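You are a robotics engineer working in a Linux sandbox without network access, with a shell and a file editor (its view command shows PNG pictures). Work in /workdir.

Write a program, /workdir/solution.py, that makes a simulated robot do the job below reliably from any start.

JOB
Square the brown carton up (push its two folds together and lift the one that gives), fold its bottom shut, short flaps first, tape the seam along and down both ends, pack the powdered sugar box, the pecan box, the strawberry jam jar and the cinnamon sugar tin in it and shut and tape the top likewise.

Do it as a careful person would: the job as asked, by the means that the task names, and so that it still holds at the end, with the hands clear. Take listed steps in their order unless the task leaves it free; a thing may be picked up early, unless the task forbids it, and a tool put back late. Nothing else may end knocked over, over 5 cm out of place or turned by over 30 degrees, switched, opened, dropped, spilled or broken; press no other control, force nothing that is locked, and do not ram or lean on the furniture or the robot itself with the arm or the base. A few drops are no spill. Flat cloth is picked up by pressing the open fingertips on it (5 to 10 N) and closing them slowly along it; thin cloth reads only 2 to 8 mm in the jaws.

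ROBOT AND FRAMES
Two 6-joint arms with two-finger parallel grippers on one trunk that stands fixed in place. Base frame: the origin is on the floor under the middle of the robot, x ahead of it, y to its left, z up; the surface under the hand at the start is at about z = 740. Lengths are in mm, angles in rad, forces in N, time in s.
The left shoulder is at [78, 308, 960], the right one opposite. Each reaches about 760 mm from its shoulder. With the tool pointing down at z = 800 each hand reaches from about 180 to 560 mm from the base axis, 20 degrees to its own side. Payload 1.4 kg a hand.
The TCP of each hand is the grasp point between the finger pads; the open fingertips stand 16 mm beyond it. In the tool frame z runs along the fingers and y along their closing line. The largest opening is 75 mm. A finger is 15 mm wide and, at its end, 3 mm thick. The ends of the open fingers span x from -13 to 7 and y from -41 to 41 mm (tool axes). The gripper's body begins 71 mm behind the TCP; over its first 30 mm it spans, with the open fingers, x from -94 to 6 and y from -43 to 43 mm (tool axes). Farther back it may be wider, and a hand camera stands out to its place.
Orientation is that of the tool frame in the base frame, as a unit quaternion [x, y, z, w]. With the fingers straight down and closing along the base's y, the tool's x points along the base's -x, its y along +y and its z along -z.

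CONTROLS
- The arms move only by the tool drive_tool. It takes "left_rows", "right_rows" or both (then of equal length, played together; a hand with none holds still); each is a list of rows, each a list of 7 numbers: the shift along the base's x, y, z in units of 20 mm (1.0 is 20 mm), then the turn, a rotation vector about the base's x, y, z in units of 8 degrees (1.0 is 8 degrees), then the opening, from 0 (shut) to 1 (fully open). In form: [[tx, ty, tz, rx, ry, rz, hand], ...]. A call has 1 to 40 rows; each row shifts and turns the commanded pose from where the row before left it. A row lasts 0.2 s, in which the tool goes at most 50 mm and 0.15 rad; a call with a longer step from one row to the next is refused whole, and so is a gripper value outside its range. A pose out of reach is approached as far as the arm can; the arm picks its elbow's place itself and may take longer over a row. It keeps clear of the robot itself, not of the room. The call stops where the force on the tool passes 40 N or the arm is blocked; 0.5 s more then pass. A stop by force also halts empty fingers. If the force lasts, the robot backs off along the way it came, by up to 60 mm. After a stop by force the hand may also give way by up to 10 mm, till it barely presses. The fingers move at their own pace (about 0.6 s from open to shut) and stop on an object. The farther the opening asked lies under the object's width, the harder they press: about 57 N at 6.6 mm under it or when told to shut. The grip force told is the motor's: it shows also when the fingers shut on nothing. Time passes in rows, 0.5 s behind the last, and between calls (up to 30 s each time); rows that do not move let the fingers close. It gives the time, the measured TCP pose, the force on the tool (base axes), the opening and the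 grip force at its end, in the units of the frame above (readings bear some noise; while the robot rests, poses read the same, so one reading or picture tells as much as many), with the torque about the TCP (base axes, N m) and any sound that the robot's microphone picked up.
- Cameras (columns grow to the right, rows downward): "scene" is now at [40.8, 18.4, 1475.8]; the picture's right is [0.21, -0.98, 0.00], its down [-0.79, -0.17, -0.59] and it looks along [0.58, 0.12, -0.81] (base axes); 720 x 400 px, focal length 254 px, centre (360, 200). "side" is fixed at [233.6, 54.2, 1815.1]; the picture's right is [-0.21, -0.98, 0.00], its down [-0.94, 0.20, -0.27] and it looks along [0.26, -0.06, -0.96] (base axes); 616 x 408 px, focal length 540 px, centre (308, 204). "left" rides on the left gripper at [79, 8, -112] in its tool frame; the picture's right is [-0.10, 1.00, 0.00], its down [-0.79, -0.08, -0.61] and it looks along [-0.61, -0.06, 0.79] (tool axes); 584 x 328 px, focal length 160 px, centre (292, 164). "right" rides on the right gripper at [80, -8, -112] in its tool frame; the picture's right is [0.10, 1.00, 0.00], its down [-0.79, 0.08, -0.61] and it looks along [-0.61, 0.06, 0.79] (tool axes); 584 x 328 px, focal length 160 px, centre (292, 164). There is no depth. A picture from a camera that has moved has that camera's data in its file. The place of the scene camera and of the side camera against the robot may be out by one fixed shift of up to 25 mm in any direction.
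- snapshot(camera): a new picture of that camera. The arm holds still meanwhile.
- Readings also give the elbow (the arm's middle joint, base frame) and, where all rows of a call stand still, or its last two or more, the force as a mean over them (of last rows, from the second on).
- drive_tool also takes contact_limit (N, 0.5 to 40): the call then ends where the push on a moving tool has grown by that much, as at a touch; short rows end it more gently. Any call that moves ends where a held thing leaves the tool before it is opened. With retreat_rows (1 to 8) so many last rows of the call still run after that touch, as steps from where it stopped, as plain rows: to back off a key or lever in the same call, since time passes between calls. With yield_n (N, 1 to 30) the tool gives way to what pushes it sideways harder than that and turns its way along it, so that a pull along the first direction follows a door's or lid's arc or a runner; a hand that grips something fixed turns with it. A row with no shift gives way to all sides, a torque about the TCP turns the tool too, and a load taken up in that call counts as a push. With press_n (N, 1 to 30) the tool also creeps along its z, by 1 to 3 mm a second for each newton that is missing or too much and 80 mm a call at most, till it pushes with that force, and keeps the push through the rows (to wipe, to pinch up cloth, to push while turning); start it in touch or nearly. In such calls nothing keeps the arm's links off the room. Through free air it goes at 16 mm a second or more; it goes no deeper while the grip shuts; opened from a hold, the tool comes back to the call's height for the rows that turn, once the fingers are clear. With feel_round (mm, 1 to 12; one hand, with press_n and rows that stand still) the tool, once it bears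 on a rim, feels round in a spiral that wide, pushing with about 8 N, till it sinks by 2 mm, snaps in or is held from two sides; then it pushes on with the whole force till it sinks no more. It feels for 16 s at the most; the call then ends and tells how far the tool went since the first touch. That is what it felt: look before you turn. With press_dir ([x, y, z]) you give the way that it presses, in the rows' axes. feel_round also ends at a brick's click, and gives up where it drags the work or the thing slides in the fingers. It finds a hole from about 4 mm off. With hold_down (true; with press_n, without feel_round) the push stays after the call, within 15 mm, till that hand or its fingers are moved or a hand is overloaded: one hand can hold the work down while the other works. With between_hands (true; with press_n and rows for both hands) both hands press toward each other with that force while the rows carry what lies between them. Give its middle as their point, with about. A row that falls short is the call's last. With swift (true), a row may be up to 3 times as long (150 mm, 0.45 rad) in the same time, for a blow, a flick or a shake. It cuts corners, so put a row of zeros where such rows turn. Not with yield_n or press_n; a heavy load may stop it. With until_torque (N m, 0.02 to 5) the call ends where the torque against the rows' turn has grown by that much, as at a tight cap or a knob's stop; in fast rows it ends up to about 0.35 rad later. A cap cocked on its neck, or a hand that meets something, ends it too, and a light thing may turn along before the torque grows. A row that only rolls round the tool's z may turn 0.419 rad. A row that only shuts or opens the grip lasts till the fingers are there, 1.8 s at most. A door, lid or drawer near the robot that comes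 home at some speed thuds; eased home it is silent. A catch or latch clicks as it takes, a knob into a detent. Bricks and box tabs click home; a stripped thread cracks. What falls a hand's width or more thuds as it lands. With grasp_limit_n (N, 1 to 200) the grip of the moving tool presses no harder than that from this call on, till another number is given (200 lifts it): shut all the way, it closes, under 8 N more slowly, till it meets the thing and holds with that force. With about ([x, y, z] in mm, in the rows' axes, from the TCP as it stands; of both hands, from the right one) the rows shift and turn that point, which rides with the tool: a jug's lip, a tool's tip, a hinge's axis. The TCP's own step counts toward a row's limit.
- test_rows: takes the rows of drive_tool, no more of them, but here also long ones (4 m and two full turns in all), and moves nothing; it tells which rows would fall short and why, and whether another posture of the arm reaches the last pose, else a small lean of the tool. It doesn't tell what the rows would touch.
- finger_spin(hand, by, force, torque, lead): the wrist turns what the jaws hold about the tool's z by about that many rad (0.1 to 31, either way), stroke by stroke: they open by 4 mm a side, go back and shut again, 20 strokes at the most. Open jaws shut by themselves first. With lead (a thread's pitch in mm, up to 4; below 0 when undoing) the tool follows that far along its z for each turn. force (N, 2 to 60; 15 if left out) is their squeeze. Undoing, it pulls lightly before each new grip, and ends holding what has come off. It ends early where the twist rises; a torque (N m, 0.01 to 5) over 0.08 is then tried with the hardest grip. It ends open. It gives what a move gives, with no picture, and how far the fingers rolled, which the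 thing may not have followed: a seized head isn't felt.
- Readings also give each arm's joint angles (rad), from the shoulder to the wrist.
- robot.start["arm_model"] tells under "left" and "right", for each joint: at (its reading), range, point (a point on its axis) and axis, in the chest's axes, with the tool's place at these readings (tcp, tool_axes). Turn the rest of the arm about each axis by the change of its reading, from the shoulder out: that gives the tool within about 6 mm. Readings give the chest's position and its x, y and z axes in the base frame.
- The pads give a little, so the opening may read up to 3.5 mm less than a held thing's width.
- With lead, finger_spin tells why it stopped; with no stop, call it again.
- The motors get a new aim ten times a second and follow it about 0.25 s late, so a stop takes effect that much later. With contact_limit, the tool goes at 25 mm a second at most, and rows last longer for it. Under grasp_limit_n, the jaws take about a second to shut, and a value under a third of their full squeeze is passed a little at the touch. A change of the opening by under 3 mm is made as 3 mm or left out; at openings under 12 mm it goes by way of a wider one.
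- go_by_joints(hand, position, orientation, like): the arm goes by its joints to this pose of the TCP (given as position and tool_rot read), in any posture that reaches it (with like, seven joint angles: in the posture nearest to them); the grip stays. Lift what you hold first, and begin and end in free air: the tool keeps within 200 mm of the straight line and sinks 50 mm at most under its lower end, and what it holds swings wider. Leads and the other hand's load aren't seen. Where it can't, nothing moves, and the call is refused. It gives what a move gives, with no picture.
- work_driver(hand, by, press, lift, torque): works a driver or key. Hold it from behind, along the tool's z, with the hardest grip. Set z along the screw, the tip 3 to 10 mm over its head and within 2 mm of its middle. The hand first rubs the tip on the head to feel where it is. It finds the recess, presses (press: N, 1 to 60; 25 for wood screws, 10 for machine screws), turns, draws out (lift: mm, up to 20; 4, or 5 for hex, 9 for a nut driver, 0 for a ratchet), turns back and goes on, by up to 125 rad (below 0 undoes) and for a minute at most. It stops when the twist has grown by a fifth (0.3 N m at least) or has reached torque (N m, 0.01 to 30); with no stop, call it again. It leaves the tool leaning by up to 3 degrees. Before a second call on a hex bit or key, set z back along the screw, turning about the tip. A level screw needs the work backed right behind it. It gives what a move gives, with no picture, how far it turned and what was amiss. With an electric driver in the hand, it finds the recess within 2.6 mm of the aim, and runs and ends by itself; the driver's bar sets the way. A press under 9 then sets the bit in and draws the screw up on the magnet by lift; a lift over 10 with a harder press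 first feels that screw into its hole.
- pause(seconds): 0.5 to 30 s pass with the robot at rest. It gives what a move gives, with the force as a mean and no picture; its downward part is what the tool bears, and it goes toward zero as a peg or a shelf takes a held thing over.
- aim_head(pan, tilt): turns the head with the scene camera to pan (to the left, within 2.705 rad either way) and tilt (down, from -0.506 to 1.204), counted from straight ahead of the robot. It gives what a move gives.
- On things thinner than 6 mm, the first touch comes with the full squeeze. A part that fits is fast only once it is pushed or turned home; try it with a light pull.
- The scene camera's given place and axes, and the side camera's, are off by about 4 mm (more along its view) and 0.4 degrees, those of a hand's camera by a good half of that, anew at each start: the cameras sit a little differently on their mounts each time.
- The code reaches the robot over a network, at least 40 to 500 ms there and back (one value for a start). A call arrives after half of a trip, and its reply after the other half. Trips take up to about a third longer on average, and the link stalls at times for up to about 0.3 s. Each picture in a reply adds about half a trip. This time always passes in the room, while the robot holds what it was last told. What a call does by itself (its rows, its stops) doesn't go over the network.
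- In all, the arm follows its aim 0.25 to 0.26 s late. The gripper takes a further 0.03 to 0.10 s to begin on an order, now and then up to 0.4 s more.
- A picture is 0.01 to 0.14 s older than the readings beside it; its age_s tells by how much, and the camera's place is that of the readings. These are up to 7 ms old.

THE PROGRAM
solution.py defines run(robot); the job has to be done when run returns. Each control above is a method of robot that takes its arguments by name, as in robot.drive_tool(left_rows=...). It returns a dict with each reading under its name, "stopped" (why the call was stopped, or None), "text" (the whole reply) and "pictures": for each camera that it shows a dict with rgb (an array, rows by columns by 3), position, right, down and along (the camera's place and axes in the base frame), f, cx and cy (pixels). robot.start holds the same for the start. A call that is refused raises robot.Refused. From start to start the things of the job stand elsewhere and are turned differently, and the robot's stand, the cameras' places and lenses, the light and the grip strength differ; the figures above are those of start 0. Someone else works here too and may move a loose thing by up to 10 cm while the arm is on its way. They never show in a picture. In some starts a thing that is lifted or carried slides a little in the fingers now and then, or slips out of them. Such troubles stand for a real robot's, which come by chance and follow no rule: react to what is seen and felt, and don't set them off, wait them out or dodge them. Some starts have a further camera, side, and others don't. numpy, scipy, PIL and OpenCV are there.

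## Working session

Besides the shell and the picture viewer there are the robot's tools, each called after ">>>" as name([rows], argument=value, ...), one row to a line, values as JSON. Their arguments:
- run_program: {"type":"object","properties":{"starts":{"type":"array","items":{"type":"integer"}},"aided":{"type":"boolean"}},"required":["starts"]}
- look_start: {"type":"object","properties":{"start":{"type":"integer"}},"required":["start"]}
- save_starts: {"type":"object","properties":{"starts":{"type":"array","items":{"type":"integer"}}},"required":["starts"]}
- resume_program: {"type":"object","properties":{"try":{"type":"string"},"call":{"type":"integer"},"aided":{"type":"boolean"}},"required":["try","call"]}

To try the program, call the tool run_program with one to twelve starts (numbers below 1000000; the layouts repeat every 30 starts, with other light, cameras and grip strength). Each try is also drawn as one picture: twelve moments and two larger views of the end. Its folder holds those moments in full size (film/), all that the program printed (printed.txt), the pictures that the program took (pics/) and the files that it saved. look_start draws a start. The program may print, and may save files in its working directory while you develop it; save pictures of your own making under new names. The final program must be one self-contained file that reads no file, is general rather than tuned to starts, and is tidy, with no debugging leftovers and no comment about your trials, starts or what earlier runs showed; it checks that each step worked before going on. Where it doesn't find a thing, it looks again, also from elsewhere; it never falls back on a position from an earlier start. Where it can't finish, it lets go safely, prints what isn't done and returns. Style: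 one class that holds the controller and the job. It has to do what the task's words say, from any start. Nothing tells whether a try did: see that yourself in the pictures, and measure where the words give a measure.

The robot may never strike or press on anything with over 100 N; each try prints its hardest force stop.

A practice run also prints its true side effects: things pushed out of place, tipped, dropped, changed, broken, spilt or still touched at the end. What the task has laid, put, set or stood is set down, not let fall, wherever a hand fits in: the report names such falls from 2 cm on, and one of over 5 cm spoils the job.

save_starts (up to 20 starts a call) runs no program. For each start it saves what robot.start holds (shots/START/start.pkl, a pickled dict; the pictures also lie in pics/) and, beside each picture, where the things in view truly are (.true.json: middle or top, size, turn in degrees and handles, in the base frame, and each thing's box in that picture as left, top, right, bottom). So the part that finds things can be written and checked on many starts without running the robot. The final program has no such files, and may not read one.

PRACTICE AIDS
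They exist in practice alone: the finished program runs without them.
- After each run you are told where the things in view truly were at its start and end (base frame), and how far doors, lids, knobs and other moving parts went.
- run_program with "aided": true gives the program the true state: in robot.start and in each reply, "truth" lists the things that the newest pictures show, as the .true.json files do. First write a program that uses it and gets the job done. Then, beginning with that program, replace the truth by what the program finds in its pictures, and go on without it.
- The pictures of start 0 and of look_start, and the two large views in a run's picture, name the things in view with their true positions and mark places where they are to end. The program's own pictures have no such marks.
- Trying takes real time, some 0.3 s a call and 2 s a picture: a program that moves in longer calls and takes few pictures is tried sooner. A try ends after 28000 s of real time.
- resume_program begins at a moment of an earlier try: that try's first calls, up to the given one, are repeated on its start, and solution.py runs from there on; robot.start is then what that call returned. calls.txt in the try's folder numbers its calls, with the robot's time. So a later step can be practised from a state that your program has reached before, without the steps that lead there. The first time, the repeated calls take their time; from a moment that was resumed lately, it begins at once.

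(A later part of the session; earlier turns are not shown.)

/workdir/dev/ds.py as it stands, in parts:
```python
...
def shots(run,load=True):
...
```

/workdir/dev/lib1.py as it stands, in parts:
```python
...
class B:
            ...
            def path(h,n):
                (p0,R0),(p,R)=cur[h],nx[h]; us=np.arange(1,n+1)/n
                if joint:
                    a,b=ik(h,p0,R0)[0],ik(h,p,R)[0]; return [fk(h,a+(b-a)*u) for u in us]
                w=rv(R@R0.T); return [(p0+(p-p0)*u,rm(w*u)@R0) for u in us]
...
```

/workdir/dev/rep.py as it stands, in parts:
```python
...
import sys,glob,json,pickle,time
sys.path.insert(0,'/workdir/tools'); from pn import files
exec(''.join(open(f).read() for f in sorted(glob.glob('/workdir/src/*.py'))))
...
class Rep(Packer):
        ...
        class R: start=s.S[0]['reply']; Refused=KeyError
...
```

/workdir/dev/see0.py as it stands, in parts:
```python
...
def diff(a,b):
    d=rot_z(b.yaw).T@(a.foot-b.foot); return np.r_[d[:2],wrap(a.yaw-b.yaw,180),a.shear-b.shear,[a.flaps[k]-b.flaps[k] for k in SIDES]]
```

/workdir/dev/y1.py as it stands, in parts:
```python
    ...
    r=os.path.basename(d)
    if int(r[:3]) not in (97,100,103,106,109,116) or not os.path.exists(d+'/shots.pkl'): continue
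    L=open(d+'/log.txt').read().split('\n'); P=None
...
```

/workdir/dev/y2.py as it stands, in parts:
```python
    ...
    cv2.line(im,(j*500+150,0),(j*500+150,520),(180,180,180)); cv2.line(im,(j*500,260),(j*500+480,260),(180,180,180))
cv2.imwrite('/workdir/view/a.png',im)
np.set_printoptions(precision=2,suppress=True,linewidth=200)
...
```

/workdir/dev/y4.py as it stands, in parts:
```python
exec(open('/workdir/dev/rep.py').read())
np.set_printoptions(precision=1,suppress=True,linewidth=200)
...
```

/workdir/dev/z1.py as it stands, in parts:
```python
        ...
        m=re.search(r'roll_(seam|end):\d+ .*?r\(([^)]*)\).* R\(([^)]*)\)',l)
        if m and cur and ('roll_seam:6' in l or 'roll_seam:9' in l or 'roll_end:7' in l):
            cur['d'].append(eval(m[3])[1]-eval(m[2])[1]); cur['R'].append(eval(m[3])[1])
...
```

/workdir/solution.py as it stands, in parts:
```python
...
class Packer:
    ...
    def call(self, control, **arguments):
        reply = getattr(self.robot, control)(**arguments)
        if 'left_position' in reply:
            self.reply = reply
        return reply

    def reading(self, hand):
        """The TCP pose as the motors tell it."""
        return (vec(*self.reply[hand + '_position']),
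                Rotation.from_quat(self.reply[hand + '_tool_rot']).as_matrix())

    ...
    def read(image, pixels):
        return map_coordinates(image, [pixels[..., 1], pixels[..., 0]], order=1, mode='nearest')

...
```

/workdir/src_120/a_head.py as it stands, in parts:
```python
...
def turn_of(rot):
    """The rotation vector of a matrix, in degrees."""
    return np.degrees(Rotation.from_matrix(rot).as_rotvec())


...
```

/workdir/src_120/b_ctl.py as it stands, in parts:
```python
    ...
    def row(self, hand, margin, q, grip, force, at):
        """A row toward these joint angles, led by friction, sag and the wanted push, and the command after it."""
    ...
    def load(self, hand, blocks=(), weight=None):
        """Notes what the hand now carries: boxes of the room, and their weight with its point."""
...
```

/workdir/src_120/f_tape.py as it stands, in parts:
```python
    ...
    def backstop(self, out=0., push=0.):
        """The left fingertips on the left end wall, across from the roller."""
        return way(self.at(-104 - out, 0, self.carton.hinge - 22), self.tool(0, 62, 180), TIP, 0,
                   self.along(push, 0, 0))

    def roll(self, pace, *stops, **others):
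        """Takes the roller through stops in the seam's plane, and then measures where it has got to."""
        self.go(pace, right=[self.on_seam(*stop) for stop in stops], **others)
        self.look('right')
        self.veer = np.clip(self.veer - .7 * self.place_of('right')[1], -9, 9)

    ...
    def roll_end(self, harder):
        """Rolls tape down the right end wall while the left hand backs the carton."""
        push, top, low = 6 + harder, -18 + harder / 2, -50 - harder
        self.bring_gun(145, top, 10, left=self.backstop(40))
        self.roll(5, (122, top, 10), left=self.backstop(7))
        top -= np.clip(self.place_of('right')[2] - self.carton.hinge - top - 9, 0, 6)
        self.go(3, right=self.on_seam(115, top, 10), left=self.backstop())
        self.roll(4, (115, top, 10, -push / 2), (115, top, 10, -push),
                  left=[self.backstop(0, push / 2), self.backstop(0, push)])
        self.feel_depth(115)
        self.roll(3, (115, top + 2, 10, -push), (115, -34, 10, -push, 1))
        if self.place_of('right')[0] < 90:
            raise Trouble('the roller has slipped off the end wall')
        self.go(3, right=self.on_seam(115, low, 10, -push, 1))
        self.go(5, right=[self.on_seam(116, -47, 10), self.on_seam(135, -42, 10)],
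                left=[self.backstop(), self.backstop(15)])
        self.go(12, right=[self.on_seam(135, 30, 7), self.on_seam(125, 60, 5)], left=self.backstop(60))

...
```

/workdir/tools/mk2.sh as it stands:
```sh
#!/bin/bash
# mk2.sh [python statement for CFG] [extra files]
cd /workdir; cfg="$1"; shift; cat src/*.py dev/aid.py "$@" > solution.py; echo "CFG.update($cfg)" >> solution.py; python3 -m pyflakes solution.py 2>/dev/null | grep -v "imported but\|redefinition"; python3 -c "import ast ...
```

View /workdir/runs/120_start1020/film.png

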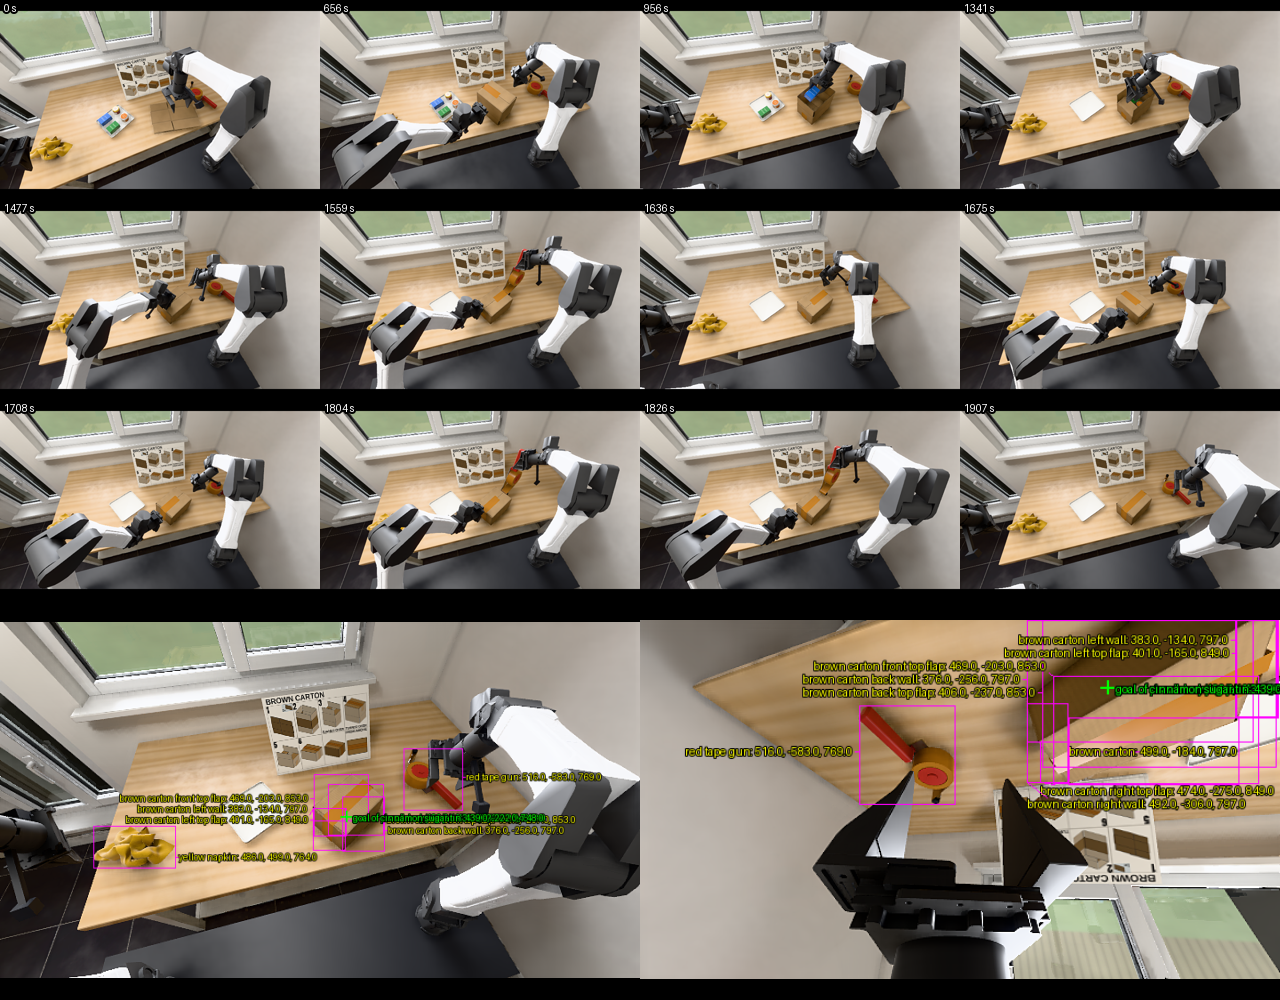

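```bash
cd /workdir && cat runs/120_start1020/pics/903_right.json | head -c 600; echo; cat > tools/insp.py <<'E'
#!/usr/bin/env python3
"""insp.py run start... : last bottom and last top inspection (scene crop, right camera) of each start"""
import sys,glob,json,cv2,numpy as np
def pairs(d):
    F={}
    for f in glob.glob(d+'/pics/*.json'):
        if 'true' in f: continue
        n,c=f.split('/')[-1][:-5].split('_'); F[int(n),c]=f
    out=[]
    for (n,c),f in sorted(F.items()):
        if c=='right' and (n-1,'scene') in F and (n+1,'left') not in F and (n-1,'left') not in F:
            j=json.load(open(f)); j=j.get('camera',j); out.append((n,j,F[n-1,'scene'][:-4]+'png',f[:-4]+'png'))
    return out
if __name__=='__main__':
    for n,j,a,b in pairs(f'runs/{sys.argv[1]}_start{sys.argv[2]}'): print(n,{k:np.round(v,1).tolist() for k,v in j.items() if k in('position','along','position_mm')})
E
python3 tools/insp.py 120 1020 | tail -32
```

```text
{"position": [507.9, -449.5, 895.8], "right": [-0.728, 0.6811, -0.0785], "down": [0.2, 0.3206, 0.9259], "along": [0.6558, 0.6583, -0.3696], "f": 160.3, "cx": 292.0, "cy": 164.0, "age_s": 0.04}
7 {'position': [295.7, -512.4, 1046.4], 'along': [0.8, -0.2, -0.6]}
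11 {'position': [331.6, -316.8, 981.7], 'along': [0.6, 0.0, -0.8]}
14 {'position': [384.8, -235.5, 980.1], 'along': [0.2, -0.6, -0.8]}
26 {'position': [222.6, -407.2, 1067.6], 'along': [0.8, -0.3, -0.5]}
58 {'position': [336.1, -316.4, 913.5], 'along': [0.6, 0.1, -0.8]}
105 {'position': [266.7, -326.1, 1054.7], 'along': [0.1, 0.6, -0.8]}
141 {'position': [254.5, -203.3, 1102.5], 'along': [0.6, 0.7, -0.4]}
152 {'position': [280.3, -256.4, 1102.8], 'along': [0.6, 0.7, -0.4]}
157 {'position': [360.0, -352.6, 1133.5], 'along': [0.8, -0.0, -0.6]}
167 {'position': [328.0, -295.2, 1134.5], 'along': [0.8, -0.0, -0.6]}
271 {'position': [490.0, -460.7, 940.8], 'along': [0.7, 0.7, -0.2]}
316 {'position': [475.0, -464.3, 942.5], 'along': [0.8, 0.6, -0.2]}
385 {'position': [391.1, -425.4, 1146.8], 'along': [0.9, 0.4, 0.3]}
425 {'position': [489.7, -461.2, 942.5], 'along': [0.7, 0.7, -0.2]}
484 {'position': [369.0, -161.5, 1074.9], 'along': [0.3, -0.2, -0.9]}
527 {'position': [489.1, -305.7, 1079.8], 'along': [-0.1, 0.3, -0.9]}
595 {'position': [376.1, -145.5, 1071.4], 'along': [0.3, -0.3, -0.9]}
640 {'position': [474.6, -314.0, 1075.7], 'along': [-0.1, 0.4, -0.9]}
649 {'position': [262.2, -210.8, 1032.9], 'along': [0.6, 0.7, -0.4]}
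659 {'position': [287.6, -271.0, 1032.6], 'along': [0.6, 0.7, -0.4]}
664 {'position': [369.3, -364.1, 1063.1], 'along': [0.8, 0.0, -0.6]}
673 {'position': [336.4, -311.0, 1063.7], 'along': [0.8, 0.0, -0.6]}
793 {'position': [497.0, -460.7, 895.4], 'along': [0.7, 0.6, -0.4]}
848 {'position': [498.2, -444.3, 892.1], 'along': [0.7, 0.6, -0.4]}
879 {'position': [413.5, -434.4, 1085.2], 'along': [0.8, 0.5, 0.2]}
903 {'position': [507.9, -449.5, 895.8], 'along': [0.7, 0.7, -0.4]}
```

```bash
cd /workdir && cat > tools/sheet.py <<'E'
#!/usr/bin/env python3
"""sheet.py run start... : a row per start: last bottom and last top inspection (scene crop, right camera)"""
import sys,json,cv2,numpy as np
sys.path.insert(0,'/workdir/tools'); from insp import pairs
def proj(j,p):
    d=np.array(p)-j['position']; z=d@j['along']; return int(j['cx']+j['f']*(d@j['right'])/z),int(j['cy']+j['f']*(d@j['down'])/z)
rows=[]
for s in sys.argv[2:]:
    P=[p for p in pairs(f'runs/{sys.argv[1]}_start{s}') if p[1]['position'][2]<1010 and p[1]['position'][1]<-400 and p[1]['position'][0]>400 and p[1]['along'][1]>.3]
    gap=int(np.argmax(np.diff([p[0] for p in P]))); row=[]
    for p,z in ((P[gap],900),(P[-1],830)):
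        j=json.load(open(p[2][:-3]+'json')); u,v=proj(j,(425,-240,z)); a=cv2.imread(p[2])[v-42:v+48,u-55:u+55]
        row.append(cv2.resize(a,(244,200),interpolation=cv2.INTER_CUBIC))
        b=cv2.imread(p[3]); row.append(cv2.resize(b,(356,200),interpolation=cv2.INTER_AREA)); cv2.putText(row[-2],f'{s} #{p[0]}',(3,14),0,.5,(0,255,255),2)
    rows.append(np.hstack(row))
cv2.imwrite('/workdir/view/a.png',np.vstack(rows))
E
python3 tools/sheet.py 120 1020 1023 1026 1029 1032 && cp view/a.png view/b.png && python3 tools/sheet.py 120 1035 1038 1041 1044 1047
```

```text
(no output)
```

View /workdir/view/b.png

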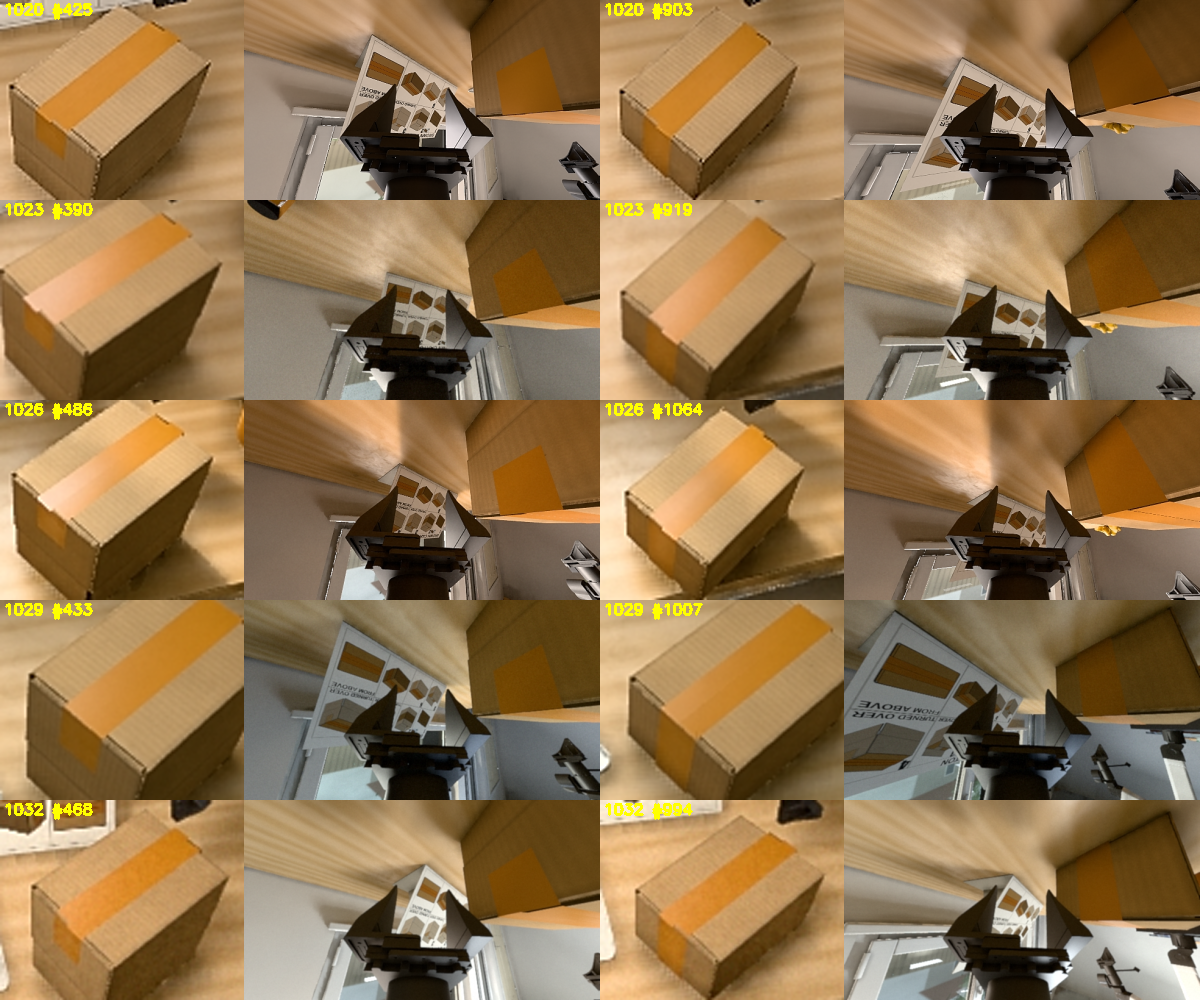

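View /workdir/view/a.png

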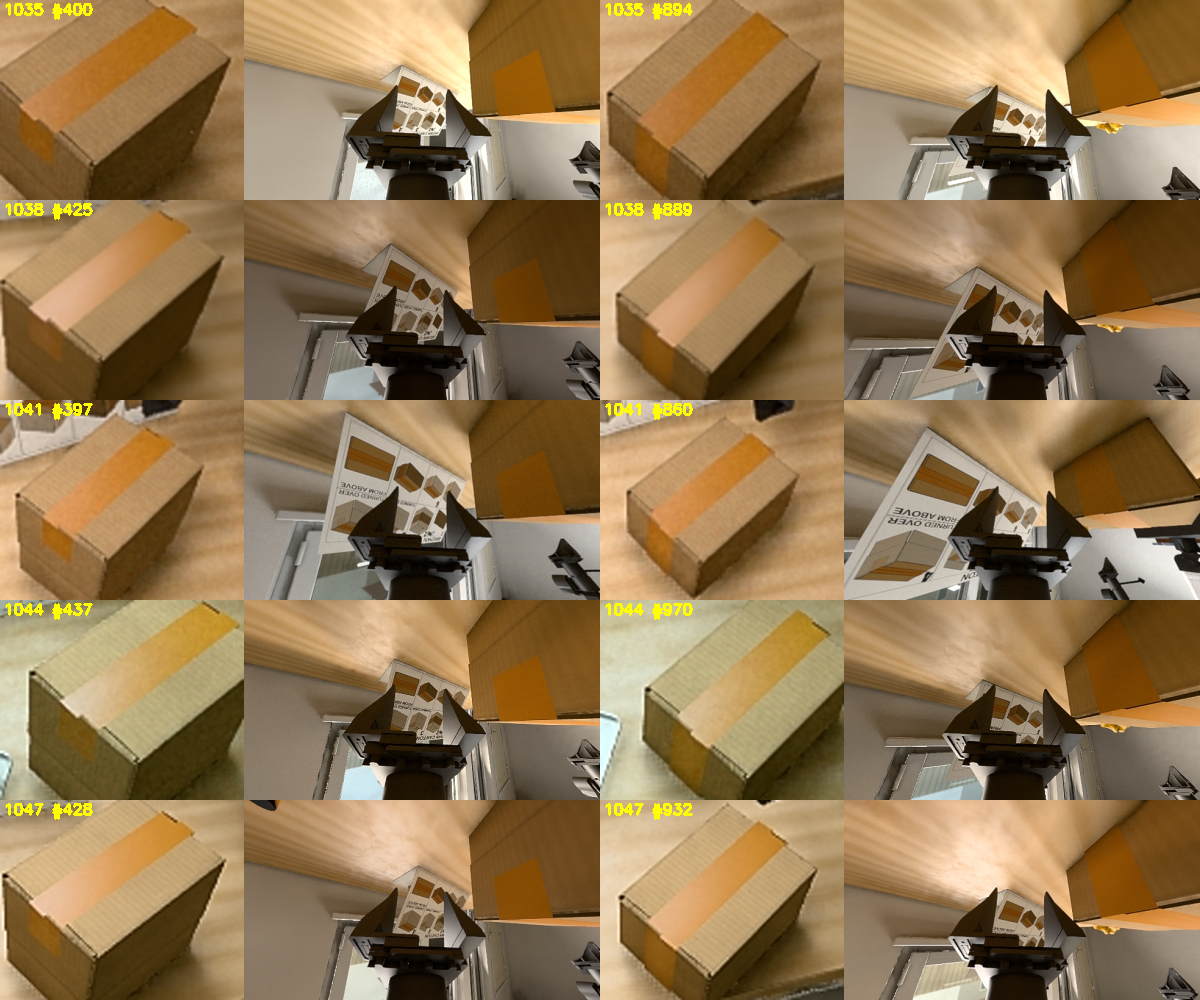

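```bash
cd /workdir && cp solution.py solution_120.py && grep -n -B2 "FARTHEST_LEAD =\|STIFFNESS =\|FARTHEST_LEAD," src/a_head.py; cat > dev/z2.py <<'E'
exec(open('/workdir/dev/rep.py').read())
np.set_printoptions(precision=1,suppress=True,linewidth=200)
for run in sys.argv[1:]:
    S=pickle.load(open('/workdir/runs/'+run.replace('_','_start')+'/shots.pkl','rb')); o=[]
    for sh in S:
        if sh['cam']=='scene' and sh['who'].startswith('roll_end:7'):
            st=pickle.loads(sh['state']); r=sh['reply']; t=''
            for h in ('left','right'):
                a=st['arm'][h]; d=a.command[0]-np.array(r[h+'_position']); R=Rotation.from_quat(r[h+'_tool_rot']).as_matrix()
                t+=f"{h[0]}{np.linalg.norm(d):.0f}/{np.linalg.norm(turn_of(a.command[1]@R.T)):.0f}deg/{np.linalg.norm(r[h+'_ft_force']):.0f}N "
            o.append(t)
    print(run,' | '.join(o))
E
python3 dev/z2.py 116_140 116_141 116_142 116_143 116_144 116_145 116_146 116_147 116_149; grep -h -A3 "blocked" runs/120_start1029/calls.txt | head; grep -h "roll_end:7" runs/116_start14[0-9]/log.txt | sed 's/.*l(\([^)]*\)) e(\([^)]*\)) F(\([^)]*\)) w0.*/\2 F\3/' | tr '\n' ';'
```

```text
176-LOW, HIGH = vec(-148, -88, 2, -88, -88, -118), vec(148, 118, 168, 88, 88, 118)
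177-LOWEST_AIM = LOW + vec(1, 1, 19, .5, .5, .5)
178:STIFFNESS = vec(80, 80, 80, 10, 10, 10)
179:FARTHEST_LEAD = 100.
116_140 l57/10deg/12N r68/19deg/13N  | l51/10deg/12N r62/17deg/10N  | l66/13deg/13N r81/24deg/12N  | l79/14deg/12N r61/20deg/10N  | l79/14deg/12N r62/20deg/12N 
116_141 l57/10deg/12N r67/18deg/13N  | l58/10deg/12N r71/18deg/10N  | l69/12deg/12N r64/18deg/10N  | l68/12deg/12N r65/18deg/10N 
116_142 l55/10deg/10N r66/18deg/11N  | l57/10deg/12N r67/18deg/13N  | l79/14deg/11N r63/19deg/9N  | l79/14deg/10N r64/19deg/12N 
116_143 l59/11deg/13N r67/19deg/10N  | l59/10deg/14N r68/19deg/13N  | l74/12deg/11N r62/19deg/12N  | l90/15deg/13N r71/25deg/11N  | l78/13deg/14N r54/17deg/12N  | l93/15deg/13N r76/25deg/13N 
116_144 l58/10deg/11N r67/19deg/14N  | l57/10deg/15N r69/19deg/12N  | l74/13deg/9N r64/19deg/8N  | l75/14deg/5N r65/20deg/9N 
116_145 l56/10deg/12N r67/18deg/11N  | l58/11deg/11N r67/18deg/11N  | l73/13deg/11N r64/19deg/10N  | l73/13deg/11N r61/19deg/9N 
116_146 l58/11deg/13N r72/19deg/13N  | l56/11deg/12N r70/19deg/11N  | l79/14deg/10N r67/19deg/11N  | l76/13deg/10N r64/19deg/10N 
116_147 l55/10deg/13N r73/19deg/16N  | l60/11deg/14N r69/19deg/16N  | l82/15deg/9N r62/19deg/7N  | l81/15deg/9N r63/19deg/6N 
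116_149 l55/10deg/13N r65/17deg/12N  | l56/10deg/12N r67/17deg/10N  | l74/13deg/11N r63/19deg/11N  | l74/12deg/12N r63/18deg/11N 
-2,-1,-2 F7,0,0;0,-3,3 F8,0,-2;-2,-3,1 F9,0,0;-8,1,-8 F11,0,-3;-8,1,-8 F10,0,-2;-3,-1,-2 F7,0,0;-4,1,-1 F10,0,-2;-5,1,-1 F13,0,-4;-4,1,2 F15,0,-6;0,0,0 F6,0,0;-1,0,-4 F6,0,1;-7,3,-10 F12,0,-3;-6,3,-9 F7,0,0;-4,0,-4 F7,0,0;-4,0,-5 F6,0,0;-6,-1,-4 F11,0,-4;-5,1,-2 F13,0,-4;-8,0,-6 F15,0,-4;-7,3,-7 F8,0,-1;-6,1,-4 F11,0,-2;-3,1,-3 F7,0,0;-3,2,-3 F9,0,-2;-7,2,-5 F11,0,-2;-5,-1,-4 F9,0,-1;-2,2,-1 F9,0,-2;-2,-2,-4 F5,0,1;-4,-2,-4 F10,0,-2;-3,-5,-6 F2,1,4;-2,-3,-3 F6,0,0;-3,2,-2 F11,0,-3;-8,-1,-8 F9,0,-1;-7,2,-7 F10,0,-2;-3,2,-1 F8,0,-1;-5,0,-6 F11,0,-3;-10,2,-11 F12,0,-3;-10,-2,-9 F12,0,-3;-3,0,-2 F8,0,-1;-1,1,2 F8,0,-1;-2,0,-1 F7,0,-1;-3,0,-2 F7,0,-1;-5,0,-4 F10,0,-2;-4,-2,-6 F2,0,3;
```

```bash
cd /workdir && python3 - <<'E'
import sys; sys.path.insert(0,'/workdir/tools'); from sub import sub
sub('src/f_tape.py',("""        self.roll(4, (115, top, 10, -push / 2), (115, top, 10, -push),
                  left=[self.backstop(0, push / 2), self.backstop(0, push)])
""","""        self.roll(4, (115, top, 10, -push / 2), (115, top, 10, -push),
                  left=[self.backstop(0, 2.5), self.backstop(0, 5)])
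"""))
E
for d in $(ls -d runs/09[0-9]_* runs/1[0-2][0-9]_*); do n=$(grep -c "right hand): the held thing left" $d/printed.txt); nd=$(grep "Not done" $d/printed.txt | cut -c1-60); if [ -n "$nd" ]; then echo "${d#runs/} slips=$n $nd | $(grep Trouble $d/printed.txt | tail -1 | cut -c1-100)"; fi; done; ls -d runs/09[0-9]_* runs/1[0-2][0-9]_* | wc -l; grep -l "take_gun:2[0-9].*held thing left" runs/09[0-9]_*/log.txt runs/1[0-2][0-9]_*/log.txt | sed 's/.*start//; s/.log.txt//' | sort -un | tr '\n' ' '; grep -l "find the tape gun 5" runs/*/log.txt
```

```text
092_start30 slips=0 Not done: fold the long bottom flaps; tape the bottom; turn  | Trouble with "fold the long bottom flaps": the left fingers have missed the flap
092_start39 slips=0 Not done: lay the tape gun ready; square the carton up; stan | Trouble with "lay the tape gun ready": the right fingers have missed the tape gun
092_start51 slips=0 Not done: fold the long bottom flaps; tape the bottom; turn  | Trouble with "fold the long bottom flaps": a pose is out of reach
092_start56 slips=0 Not done: fold the short bottom flaps; fold the long bottom  | Trouble with "fold the short bottom flaps": a pose is out of reach
093_start32 slips=0 Not done: tape the bottom; turn the carton over; pack the th | 
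093_start38 slips=1 Not done: tape the bottom; turn the carton over; pack the th | Trouble with "tape the bottom": stopped in row 7 (right hand): the held thing left the tool; the com
093_start44 slips=1 Not done: tape the bottom; turn the carton over; pack the th | Trouble with "tape the bottom": stopped in row 6 (right hand): the held thing left the tool; the com
094_start34 slips=0 Not done: find the things; find the carton again; lay the ta | Trouble with "find the things": nothing shows of the pecan box
094_start54 slips=0 Not done: square the carton up; stand the carton up; fold th | Trouble with "square the carton up": stopped in row 5 (right hand): the force on the tool passed its
097_start50 slips=0 Not done: square the carton up; stand the carton up; fold th | Trouble with "square the carton up": stopped in row 6 (right hand): the force on the tool passed its
097_start75 slips=0 Not done: fold the long bottom flaps; tape the bottom; turn  | Trouble with "fold the long bottom flaps": the right hand cannot reach where it has to go
100_start53 slips=0 Not done: fold the long bottom flaps; tape the bottom; turn  | Trouble with "fold the long bottom flaps": the carton is not where it was
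100_start55 slips=0 Not done: fold the long bottom flaps; tape the bottom; turn  | Trouble with "fold the long bottom flaps": stopped in row 8 (left hand): the arm was blocked (hand o
100_start57 slips=0 Not done: fold the long bottom flaps; tape the bottom; turn  | Trouble with "fold the long bottom flaps": the carton is not where it was
100_start58 slips=0 Not done: fold the long bottom flaps; tape the bottom; turn  | Trouble with "fold the long bottom flaps": the carton is not where it was
100_start86 slips=0 Not done: fold the long bottom flaps; tape the bottom; turn  | Trouble with "fold the long bottom flaps": the carton is not where it was
106_start75 slips=0 Not done: fold the short top flaps; fold the long top flaps; | Trouble with "fold the long top flaps": a long flap has jammed on the short ones
109_start102 slips=0 Not done: tape the top; put the tape gun back | Trouble with "tape the top": the carton does not show as it should
116_start148 slips=0 Not done: tape the bottom; turn the carton over; pack the th | 
122
37 49 53 63 64 68 92 144 147 runs/106_start37/log.txt
```

```bash
cd /workdir && cp -r src src_121 && tools/mk2.sh "bad=12"
```

```text
(no output)
```

>>> resume_program(try="116_start146", call=1, aided=true)

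```text
start 146: the program crashed; ended at 1 s after 0 calls; force stops 0; side effects: none; picture: runs/121_start146/film.png
truly, at the start (base frame, mm): brown carton middle [520.0, -248.0, 742.0], turned -122.0 degrees; powdered sugar box middle [588.0, 75.0, 762.0], turned 117.0 degrees; brown carton inside top [478.0, -221.0, 813.0], turned -122.0 degrees; pecan box middle [545.0, 161.0, 760.0], turned 117.0 degrees; strawberry jam jar middle [500.0, 31.0, 766.0], turned 117.0 degrees; cinnamon sugar tin middle [457.0, 117.0, 764.0], turned 117.0 degrees; yellow napkin middle [536.0, 449.0, 764.0], its own corners [[503.0, 479.0, 741.0], [524.0, 331.0, 745.0], [565.0, 475.0, 799.0], [544.0, 573.0, 729.0]], 22% lying open; brown carton back bottom flap middle [368.0, -318.0, 751.0], turned to 0.0 degrees (shut 90.0, open 0.0); brown carton front bottom flap middle [443.0, -199.0, 742.0], turned to 0.0 degrees (shut 90.0, open 0.0); brown carton left bottom flap middle [462.0, -176.0, 748.0], turned to 0.0 degrees (shut 90.0, open 0.0); brown carton back wall middle [446.0, -366.0, 751.0], turned to 178.0 degrees (shut 90.0, open 0.0); brown carton left wall middle [536.0, -222.0, 748.0], turned to 2.0 degrees (shut 90.0, open 0.0); brown carton back top flap middle [523.0, -415.0, 751.0], turned to 0.0 degrees (shut 90.0, open 0.0); brown carton left top flap middle [610.0, -269.0, 748.0], turned to 0.0 degrees (shut 90.0, open 0.0); brown carton front top flap middle [598.0, -297.0, 742.0], turned to 0.0 degrees (shut 90.0, open 0.0)
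truly, at the end (base frame, mm): brown carton middle [520.0, -248.0, 742.0], turned -122.0 degrees; powdered sugar box middle [588.0, 75.0, 762.0], turned 117.0 degrees; brown carton inside top [478.0, -221.0, 813.0], turned -122.0 degrees; pecan box middle [545.0, 161.0, 760.0], turned 117.0 degrees; strawberry jam jar middle [500.0, 31.0, 766.0], turned 117.0 degrees; cinnamon sugar tin middle [457.0, 117.0, 764.0], turned 117.0 degrees; yellow napkin middle [536.0, 449.0, 764.0], its own corners [[503.0, 479.0, 741.0], [524.0, 331.0, 745.0], [565.0, 475.0, 799.0], [544.0, 573.0, 729.0]], 22% lying open; brown carton back bottom flap middle [368.0, -318.0, 751.0], turned to 0.0 degrees (shut 90.0, open 0.0); brown carton front bottom flap middle [443.0, -199.0, 742.0], turned to 0.0 degrees (shut 90.0, open 0.0); brown carton left bottom flap middle [462.0, -176.0, 748.0], turned to 0.0 degrees (shut 90.0, open 0.0); brown carton back wall middle [446.0, -366.0, 751.0], turned to 178.0 degrees (shut 90.0, open 0.0); brown carton left wall middle [536.0, -222.0, 748.0], turned to 2.0 degrees (shut 90.0, open 0.0); brown carton back top flap middle [523.0, -415.0, 751.0], turned to 0.0 degrees (shut 90.0, open 0.0); brown carton left top flap middle [610.0, -269.0, 748.0], turned to 0.0 degrees (shut 90.0, open 0.0); brown carton front top flap middle [598.0, -297.0, 742.0], turned to 0.0 degrees (shut 90.0, open 0.0)
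truly, parts that move: brown carton back bottom flap turns from 90 (shut) to 0 (open) degrees: 0 at the start, 0 to 0 on the way, 0 at the end; brown carton front bottom flap turns from 90 (shut) to 0 (open) degrees: 0 at the start, 0 to 0 on the way, 0 at the end; brown carton left bottom flap turns from 90 (shut) to 0 (open) degrees: 0 at the start, 0 to 0 on the way, 0 at the end; brown carton back wall turns from 90 (shut) to 0 (open) degrees: 178 at the start, 178 to 178 on the way, 178 at the end; brown carton left wall turns from 90 (shut) to 0 (open) degrees: 2 at the start, 2 to 2 on the way, 2 at the end; brown carton back top flap turns from 90 (shut) to 0 (open) degrees: 0 at the start, 0 to 0 on the way, 0 at the end; brown carton left top flap turns from 90 (shut) to 0 (open) degrees: 0 at the start, 0 to 0 on the way, 0 at the end; brown carton front top flap turns from 90 (shut) to 0 (open) degrees: 0 at the start, 0 to 0 on the way, 0 at the end
no state 1.1 [361.7, 467.4, 967.5] [275.3, -188.6, 1016.5]
```

>>> run_program(starts=[1029,151,152,154,155,157,158,160,161,163,164], aided=true)

```text
start 1029: the program ran to its end; ended at 2381 s after 1091 calls; force stops 0; side effects: none; picture: runs/122_start1029/film.png
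truly, at the start (base frame, mm): brown carton middle [487.0, -318.0, 742.0], turned -119.0 degrees; powdered sugar box middle [396.0, 40.0, 762.0], turned -67.0 degrees; brown carton inside top [444.0, -294.0, 813.0], turned -119.0 degrees; pecan box middle [434.0, -48.0, 760.0], turned -67.0 degrees; strawberry jam jar middle [486.0, 78.0, 766.0], turned -67.0 degrees; cinnamon sugar tin middle [524.0, -10.0, 764.0], turned -67.0 degrees; brown carton front bottom flap middle [407.0, -274.0, 742.0], turned to 0.0 degrees (shut 90.0, open 0.0); brown carton left bottom flap middle [425.0, -249.0, 748.0], turned to 0.0 degrees (shut 90.0, open 0.0); brown carton back bottom flap middle [340.0, -397.0, 751.0], turned to 0.0 degrees (shut 90.0, open 0.0); brown carton left wall middle [502.0, -291.0, 748.0], turned to 2.0 degrees (shut 90.0, open 0.0); brown carton back wall middle [420.0, -441.0, 751.0], turned to 178.0 degrees (shut 90.0, open 0.0); yellow napkin middle [486.0, 449.0, 764.0], its own corners [[453.0, 479.0, 741.0], [474.0, 331.0, 745.0], [515.0, 475.0, 799.0], [494.0, 573.0, 729.0]], 22% lying open; brown carton left top flap middle [578.0, -334.0, 748.0], turned to 0.0 degrees (shut 90.0, open 0.0); brown carton front top flap middle [567.0, -362.0, 742.0], turned to 0.0 degrees (shut 90.0, open 0.0); brown carton back top flap middle [500.0, -484.0, 751.0], turned to 0.0 degrees (shut 90.0, open 0.0); toppings tray middle [459.0, 15.0, 746.0], turned -67.0 degrees
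truly, at the end (base frame, mm): brown carton middle [495.0, -233.0, 798.0], turned -64.0 degrees; powdered sugar box middle [415.0, -324.0, 765.0], turned -155.0 degrees; brown carton inside top [430.0, -265.0, 748.0], turned -64.0 degrees; pecan box middle [377.0, -243.0, 763.0], turned -151.0 degrees; strawberry jam jar middle [466.0, -297.0, 769.0], turned -73.0 degrees; cinnamon sugar tin middle [427.0, -219.0, 767.0], turned 108.0 degrees; brown carton back top flap middle [397.0, -280.0, 853.0], turned to 89.8 degrees (shut 90.0, open 0.0); brown carton right top flap middle [459.0, -324.0, 849.0], turned to 89.7 degrees (shut 90.0, open 0.0); brown carton back wall middle [365.0, -295.0, 797.0], turned to 89.7 degrees (shut 90.0, open 0.0); brown carton right wall middle [474.0, -356.0, 797.0], turned to 90.3 degrees (shut 90.0, open 0.0); brown carton front top flap middle [463.0, -249.0, 853.0], turned to 89.9 degrees (shut 90.0, open 0.0); yellow napkin middle [486.0, 449.0, 764.0], its own corners [[453.0, 479.0, 741.0], [474.0, 331.0, 745.0], [515.0, 475.0, 799.0], [494.0, 573.0, 729.0]], 22% lying open; brown carton left top flap middle [401.0, -205.0, 849.0], turned to 89.7 degrees (shut 90.0, open 0.0); brown carton back bottom flap middle [397.0, -280.0, 742.0], turned to 89.9 degrees (shut 90.0, open 0.0); brown carton left wall middle [385.0, -173.0, 797.0], turned to 90.3 degrees (shut 90.0, open 0.0); brown carton front bottom flap middle [463.0, -249.0, 742.0], turned to 89.9 degrees (shut 90.0, open 0.0)
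truly, parts that move: brown carton front bottom flap turns from 90 (shut) to 0 (open) degrees: 0 at the start, -1.8 to 90.4 on the way, 89.9 at the end; brown carton left bottom flap turns from 90 (shut) to 0 (open) degrees: 0 at the start, -0.2 to 155.7 on the way, 89.7 at the end; brown carton back bottom flap turns from 90 (shut) to 0 (open) degrees: 0 at the start, -3.4 to 90.4 on the way, 89.9 at the end; brown carton left wall turns from 90 (shut) to 0 (open) degrees: 2 at the start, 2 to 135 on the way, 90.3 at the end; brown carton back wall turns from 90 (shut) to 0 (open) degrees: 178 at the start, 45 to 178 on the way, 89.7 at the end; brown carton left top flap turns from 90 (shut) to 0 (open) degrees: 0 at the start, -1.3 to 147.7 on the way, 89.7 at the end; brown carton front top flap turns from 90 (shut) to 0 (open) degrees: 0 at the start, -1.1 to 90.4 on the way, 89.9 at the end; brown carton back top flap turns from 90 (shut) to 0 (open) degrees: 0 at the start, -3.1 to 90.3 on the way, 89.8 at the end
Trouble with "square the carton up": stopped in row 10 (left hand): the arm was blocked (hand on something outside)
Trouble with "square the carton up": stopped in row 11 (left hand): the arm was blocked (hand on something outside)
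Trouble with "square the carton up": stopped in row 11 (left hand): the arm was blocked (hand on something outside)
Trouble with "square the carton up": stopped in row 12 (left hand): the arm was blocked (hand on something outside)
Trouble with "pack the things": the cinnamon sugar tin has been moved
The carton is packed, and taped at both ends.
fith@0 meha@6 lata@25 sqca@47! fica@114 sqca@115! fica@142 sqca@143! fica@194 sqca@195! fica@222 sqca@223 stca@280 fosh@301 fosh@319 folo@334 tabo@411 tabo@452 tabo@550 tuca@554 path@575 path@598 path@620 path@644 path@669 path@717 path@740 path@765! fica@776 path@777 path@796 fosh@818 fosh@832 folo@847 tato@919 tato@963 tato@1058 puta@1062 end@1091 real 2293s cpu 150 | c 430,-264,57 yaw -64 th 90

start 151: the program ran to its end; ended at 1891 s after 1023 calls; force stops 0; side effects: none; picture: runs/122_start151/film.png
truly, at the start (base frame, mm): powdered sugar box middle [652.0, 267.0, 762.0], turned 153.0 degrees; brown carton inside top [460.0, -93.0, 813.0], turned -116.0 degrees; pecan box middle [566.0, 311.0, 760.0], turned 153.0 degrees; strawberry jam jar middle [607.0, 180.0, 766.0], turned 153.0 degrees; cinnamon sugar tin middle [522.0, 223.0, 764.0], turned 153.0 degrees; brown carton front bottom flap middle [422.0, -74.0, 742.0], turned to 0.0 degrees (shut 90.0, open 0.0); brown carton back bottom flap middle [360.0, -200.0, 751.0], turned to 0.0 degrees (shut 90.0, open 0.0); brown carton left bottom flap middle [439.0, -49.0, 748.0], turned to 0.0 degrees (shut 90.0, open 0.0); brown carton right bottom flap middle [350.0, -228.0, 744.0], turned to -0.0 degrees (shut 90.0, open 0.0); brown carton left wall middle [517.0, -88.0, 748.0], turned to 2.0 degrees (shut 90.0, open 0.0); brown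 carton back wall middle [442.0, -240.0, 751.0], turned to 178.0 degrees (shut 90.0, open 0.0); brown carton left top flap middle [596.0, -126.0, 748.0], turned to 0.0 degrees (shut 90.0, open 0.0); brown carton front top flap middle [586.0, -155.0, 742.0], turned to 0.0 degrees (shut 90.0, open 0.0); brown carton back top flap middle [524.0, -280.0, 751.0], turned to 0.0 degrees (shut 90.0, open 0.0); yellow napkin middle [486.0, 599.0, 764.0], its own corners [[453.0, 629.0, 741.0], [474.0, 481.0, 745.0], [515.0, 625.0, 799.0], [494.0, 723.0, 729.0]], 22% lying open
truly, at the end (base frame, mm): brown carton middle [486.0, -197.0, 797.0], turned -63.0 degrees; powdered sugar box middle [411.0, -295.0, 765.0], turned 24.0 degrees; pecan box middle [367.0, -204.0, 763.0], turned -152.0 degrees; strawberry jam jar middle [463.0, -250.0, 769.0], turned 147.0 degrees; cinnamon sugar tin middle [419.0, -185.0, 767.0], turned 8.0 degrees; brown carton right top flap middle [452.0, -286.0, 849.0], turned to 89.7 degrees (shut 90.0, open 0.0); brown carton back top flap middle [387.0, -241.0, 853.0], turned to 89.6 degrees (shut 90.0, open 0.0); brown carton back wall middle [356.0, -258.0, 797.0], turned to 87.6 degrees (shut 90.0, open 0.0); brown carton right wall middle [467.0, -318.0, 797.0], turned to 92.4 degrees (shut 90.0, open 0.0); brown carton front top flap middle [454.0, -214.0, 853.0], turned to 90.0 degrees (shut 90.0, open 0.0); brown carton left top flap middle [389.0, -169.0, 849.0], turned to 89.7 degrees (shut 90.0, open 0.0); red tape gun middle [489.0, -544.0, 769.0], turned 19.0 degrees; brown carton back bottom flap middle [387.0, -241.0, 742.0], turned to 89.9 degrees (shut 90.0, open 0.0); yellow napkin middle [486.0, 599.0, 764.0], its own corners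 [[453.0, 629.0, 741.0], [474.0, 481.0, 745.0], [515.0, 625.0, 799.0], [494.0, 723.0, 729.0]], 22% lying open; brown carton front bottom flap middle [454.0, -214.0, 742.0], turned to 89.9 degrees (shut 90.0, open 0.0); brown carton left wall middle [374.0, -137.0, 797.0], turned to 92.4 degrees (shut 90.0, open 0.0)
truly, parts that move: brown carton front bottom flap turns from 90 (shut) to 0 (open) degrees: 0 at the start, -1.5 to 90.4 on the way, 89.9 at the end; brown carton back bottom flap turns from 90 (shut) to 0 (open) degrees: 0 at the start, -2.6 to 90.4 on the way, 89.9 at the end; brown carton left bottom flap turns from 90 (shut) to 0 (open) degrees: 0 at the start, -0.1 to 157.2 on the way, 89.7 at the end; brown carton right bottom flap turns from 90 (shut) to 0 (open) degrees: -0 at the start, -1.5 to 157.3 on the way, 89.7 at the end; brown carton left wall turns from 90 (shut) to 0 (open) degrees: 2 at the start, 2 to 135 on the way, 92.4 at the end; brown carton back wall turns from 90 (shut) to 0 (open) degrees: 178 at the start, 45 to 178 on the way, 87.6 at the end; brown carton left top flap turns from 90 (shut) to 0 (open) degrees: 0 at the start, -0.1 to 151.9 on the way, 89.7 at the end; brown carton front top flap turns from 90 (shut) to 0 (open) degrees: 0 at the start, -1.6 to 90.4 on the way, 90 at the end
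Trouble with "pack the things": the pecan box has been moved
Trouble with "put the tape gun back": the tape gun is not where it was
The carton is packed, and taped at both ends.
fith@0 meha@6 lata@22 sqca@42 stca@87 fosh@110 fosh@125 folo@141 tabo@215 tabo@285 tabo@390 tuca@411 path@432! fica@461 path@462 path@484 path@506 path@531 path@559 path@583 path@610 path@632 fosh@661 fosh@678 folo@695 tato@798 tato@841 tato@967 puta@989! fica@995 fita@996 puta@998 end@1023 real 2019s cpu 143 | c 421,-228,57 yaw -63 th 88

start 152: the program ran to its end; ended at 2180 s after 959 calls; force stops 0; side effects: none; picture: runs/122_start152/film.png
truly, at the start (base frame, mm): brown carton middle [414.0, -271.0, 742.0], turned -99.0 degrees; powdered sugar box middle [472.0, -14.0, 762.0], turned 45.0 degrees; brown carton inside top [365.0, -263.0, 813.0], turned -99.0 degrees; pecan box middle [540.0, 54.0, 760.0], turned 45.0 degrees; strawberry jam jar middle [403.0, 56.0, 766.0], turned 45.0 degrees; cinnamon sugar tin middle [471.0, 123.0, 764.0], turned 45.0 degrees; brown carton front bottom flap middle [323.0, -257.0, 742.0], turned to 0.0 degrees (shut 90.0, open 0.0); brown carton left bottom flap middle [332.0, -228.0, 748.0], turned to 0.0 degrees (shut 90.0, open 0.0); brown carton left wall middle [418.0, -242.0, 748.0], turned to 2.0 degrees (shut 90.0, open 0.0); brown carton back bottom flap middle [301.0, -395.0, 751.0], turned to 0.0 degrees (shut 90.0, open 0.0); brown carton back wall middle [391.0, -410.0, 751.0], turned to 178.0 degrees (shut 90.0, open 0.0); brown carton left top flap middle [505.0, -256.0, 748.0], turned to 0.0 degrees (shut 90.0, open 0.0); brown carton front top flap middle [504.0, -286.0, 742.0], turned to 0.0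 degrees (shut 90.0, open 0.0); brown carton back top flap middle [482.0, -424.0, 751.0], turned to 0.0 degrees (shut 90.0, open 0.0); yellow napkin middle [436.0, 499.0, 764.0], its own corners [[403.0, 529.0, 741.0], [424.0, 381.0, 745.0], [465.0, 525.0, 799.0], [444.0, 623.0, 729.0]], 22% lying open; red tape gun middle [446.0, -615.0, 769.0], turned 13.0 degrees
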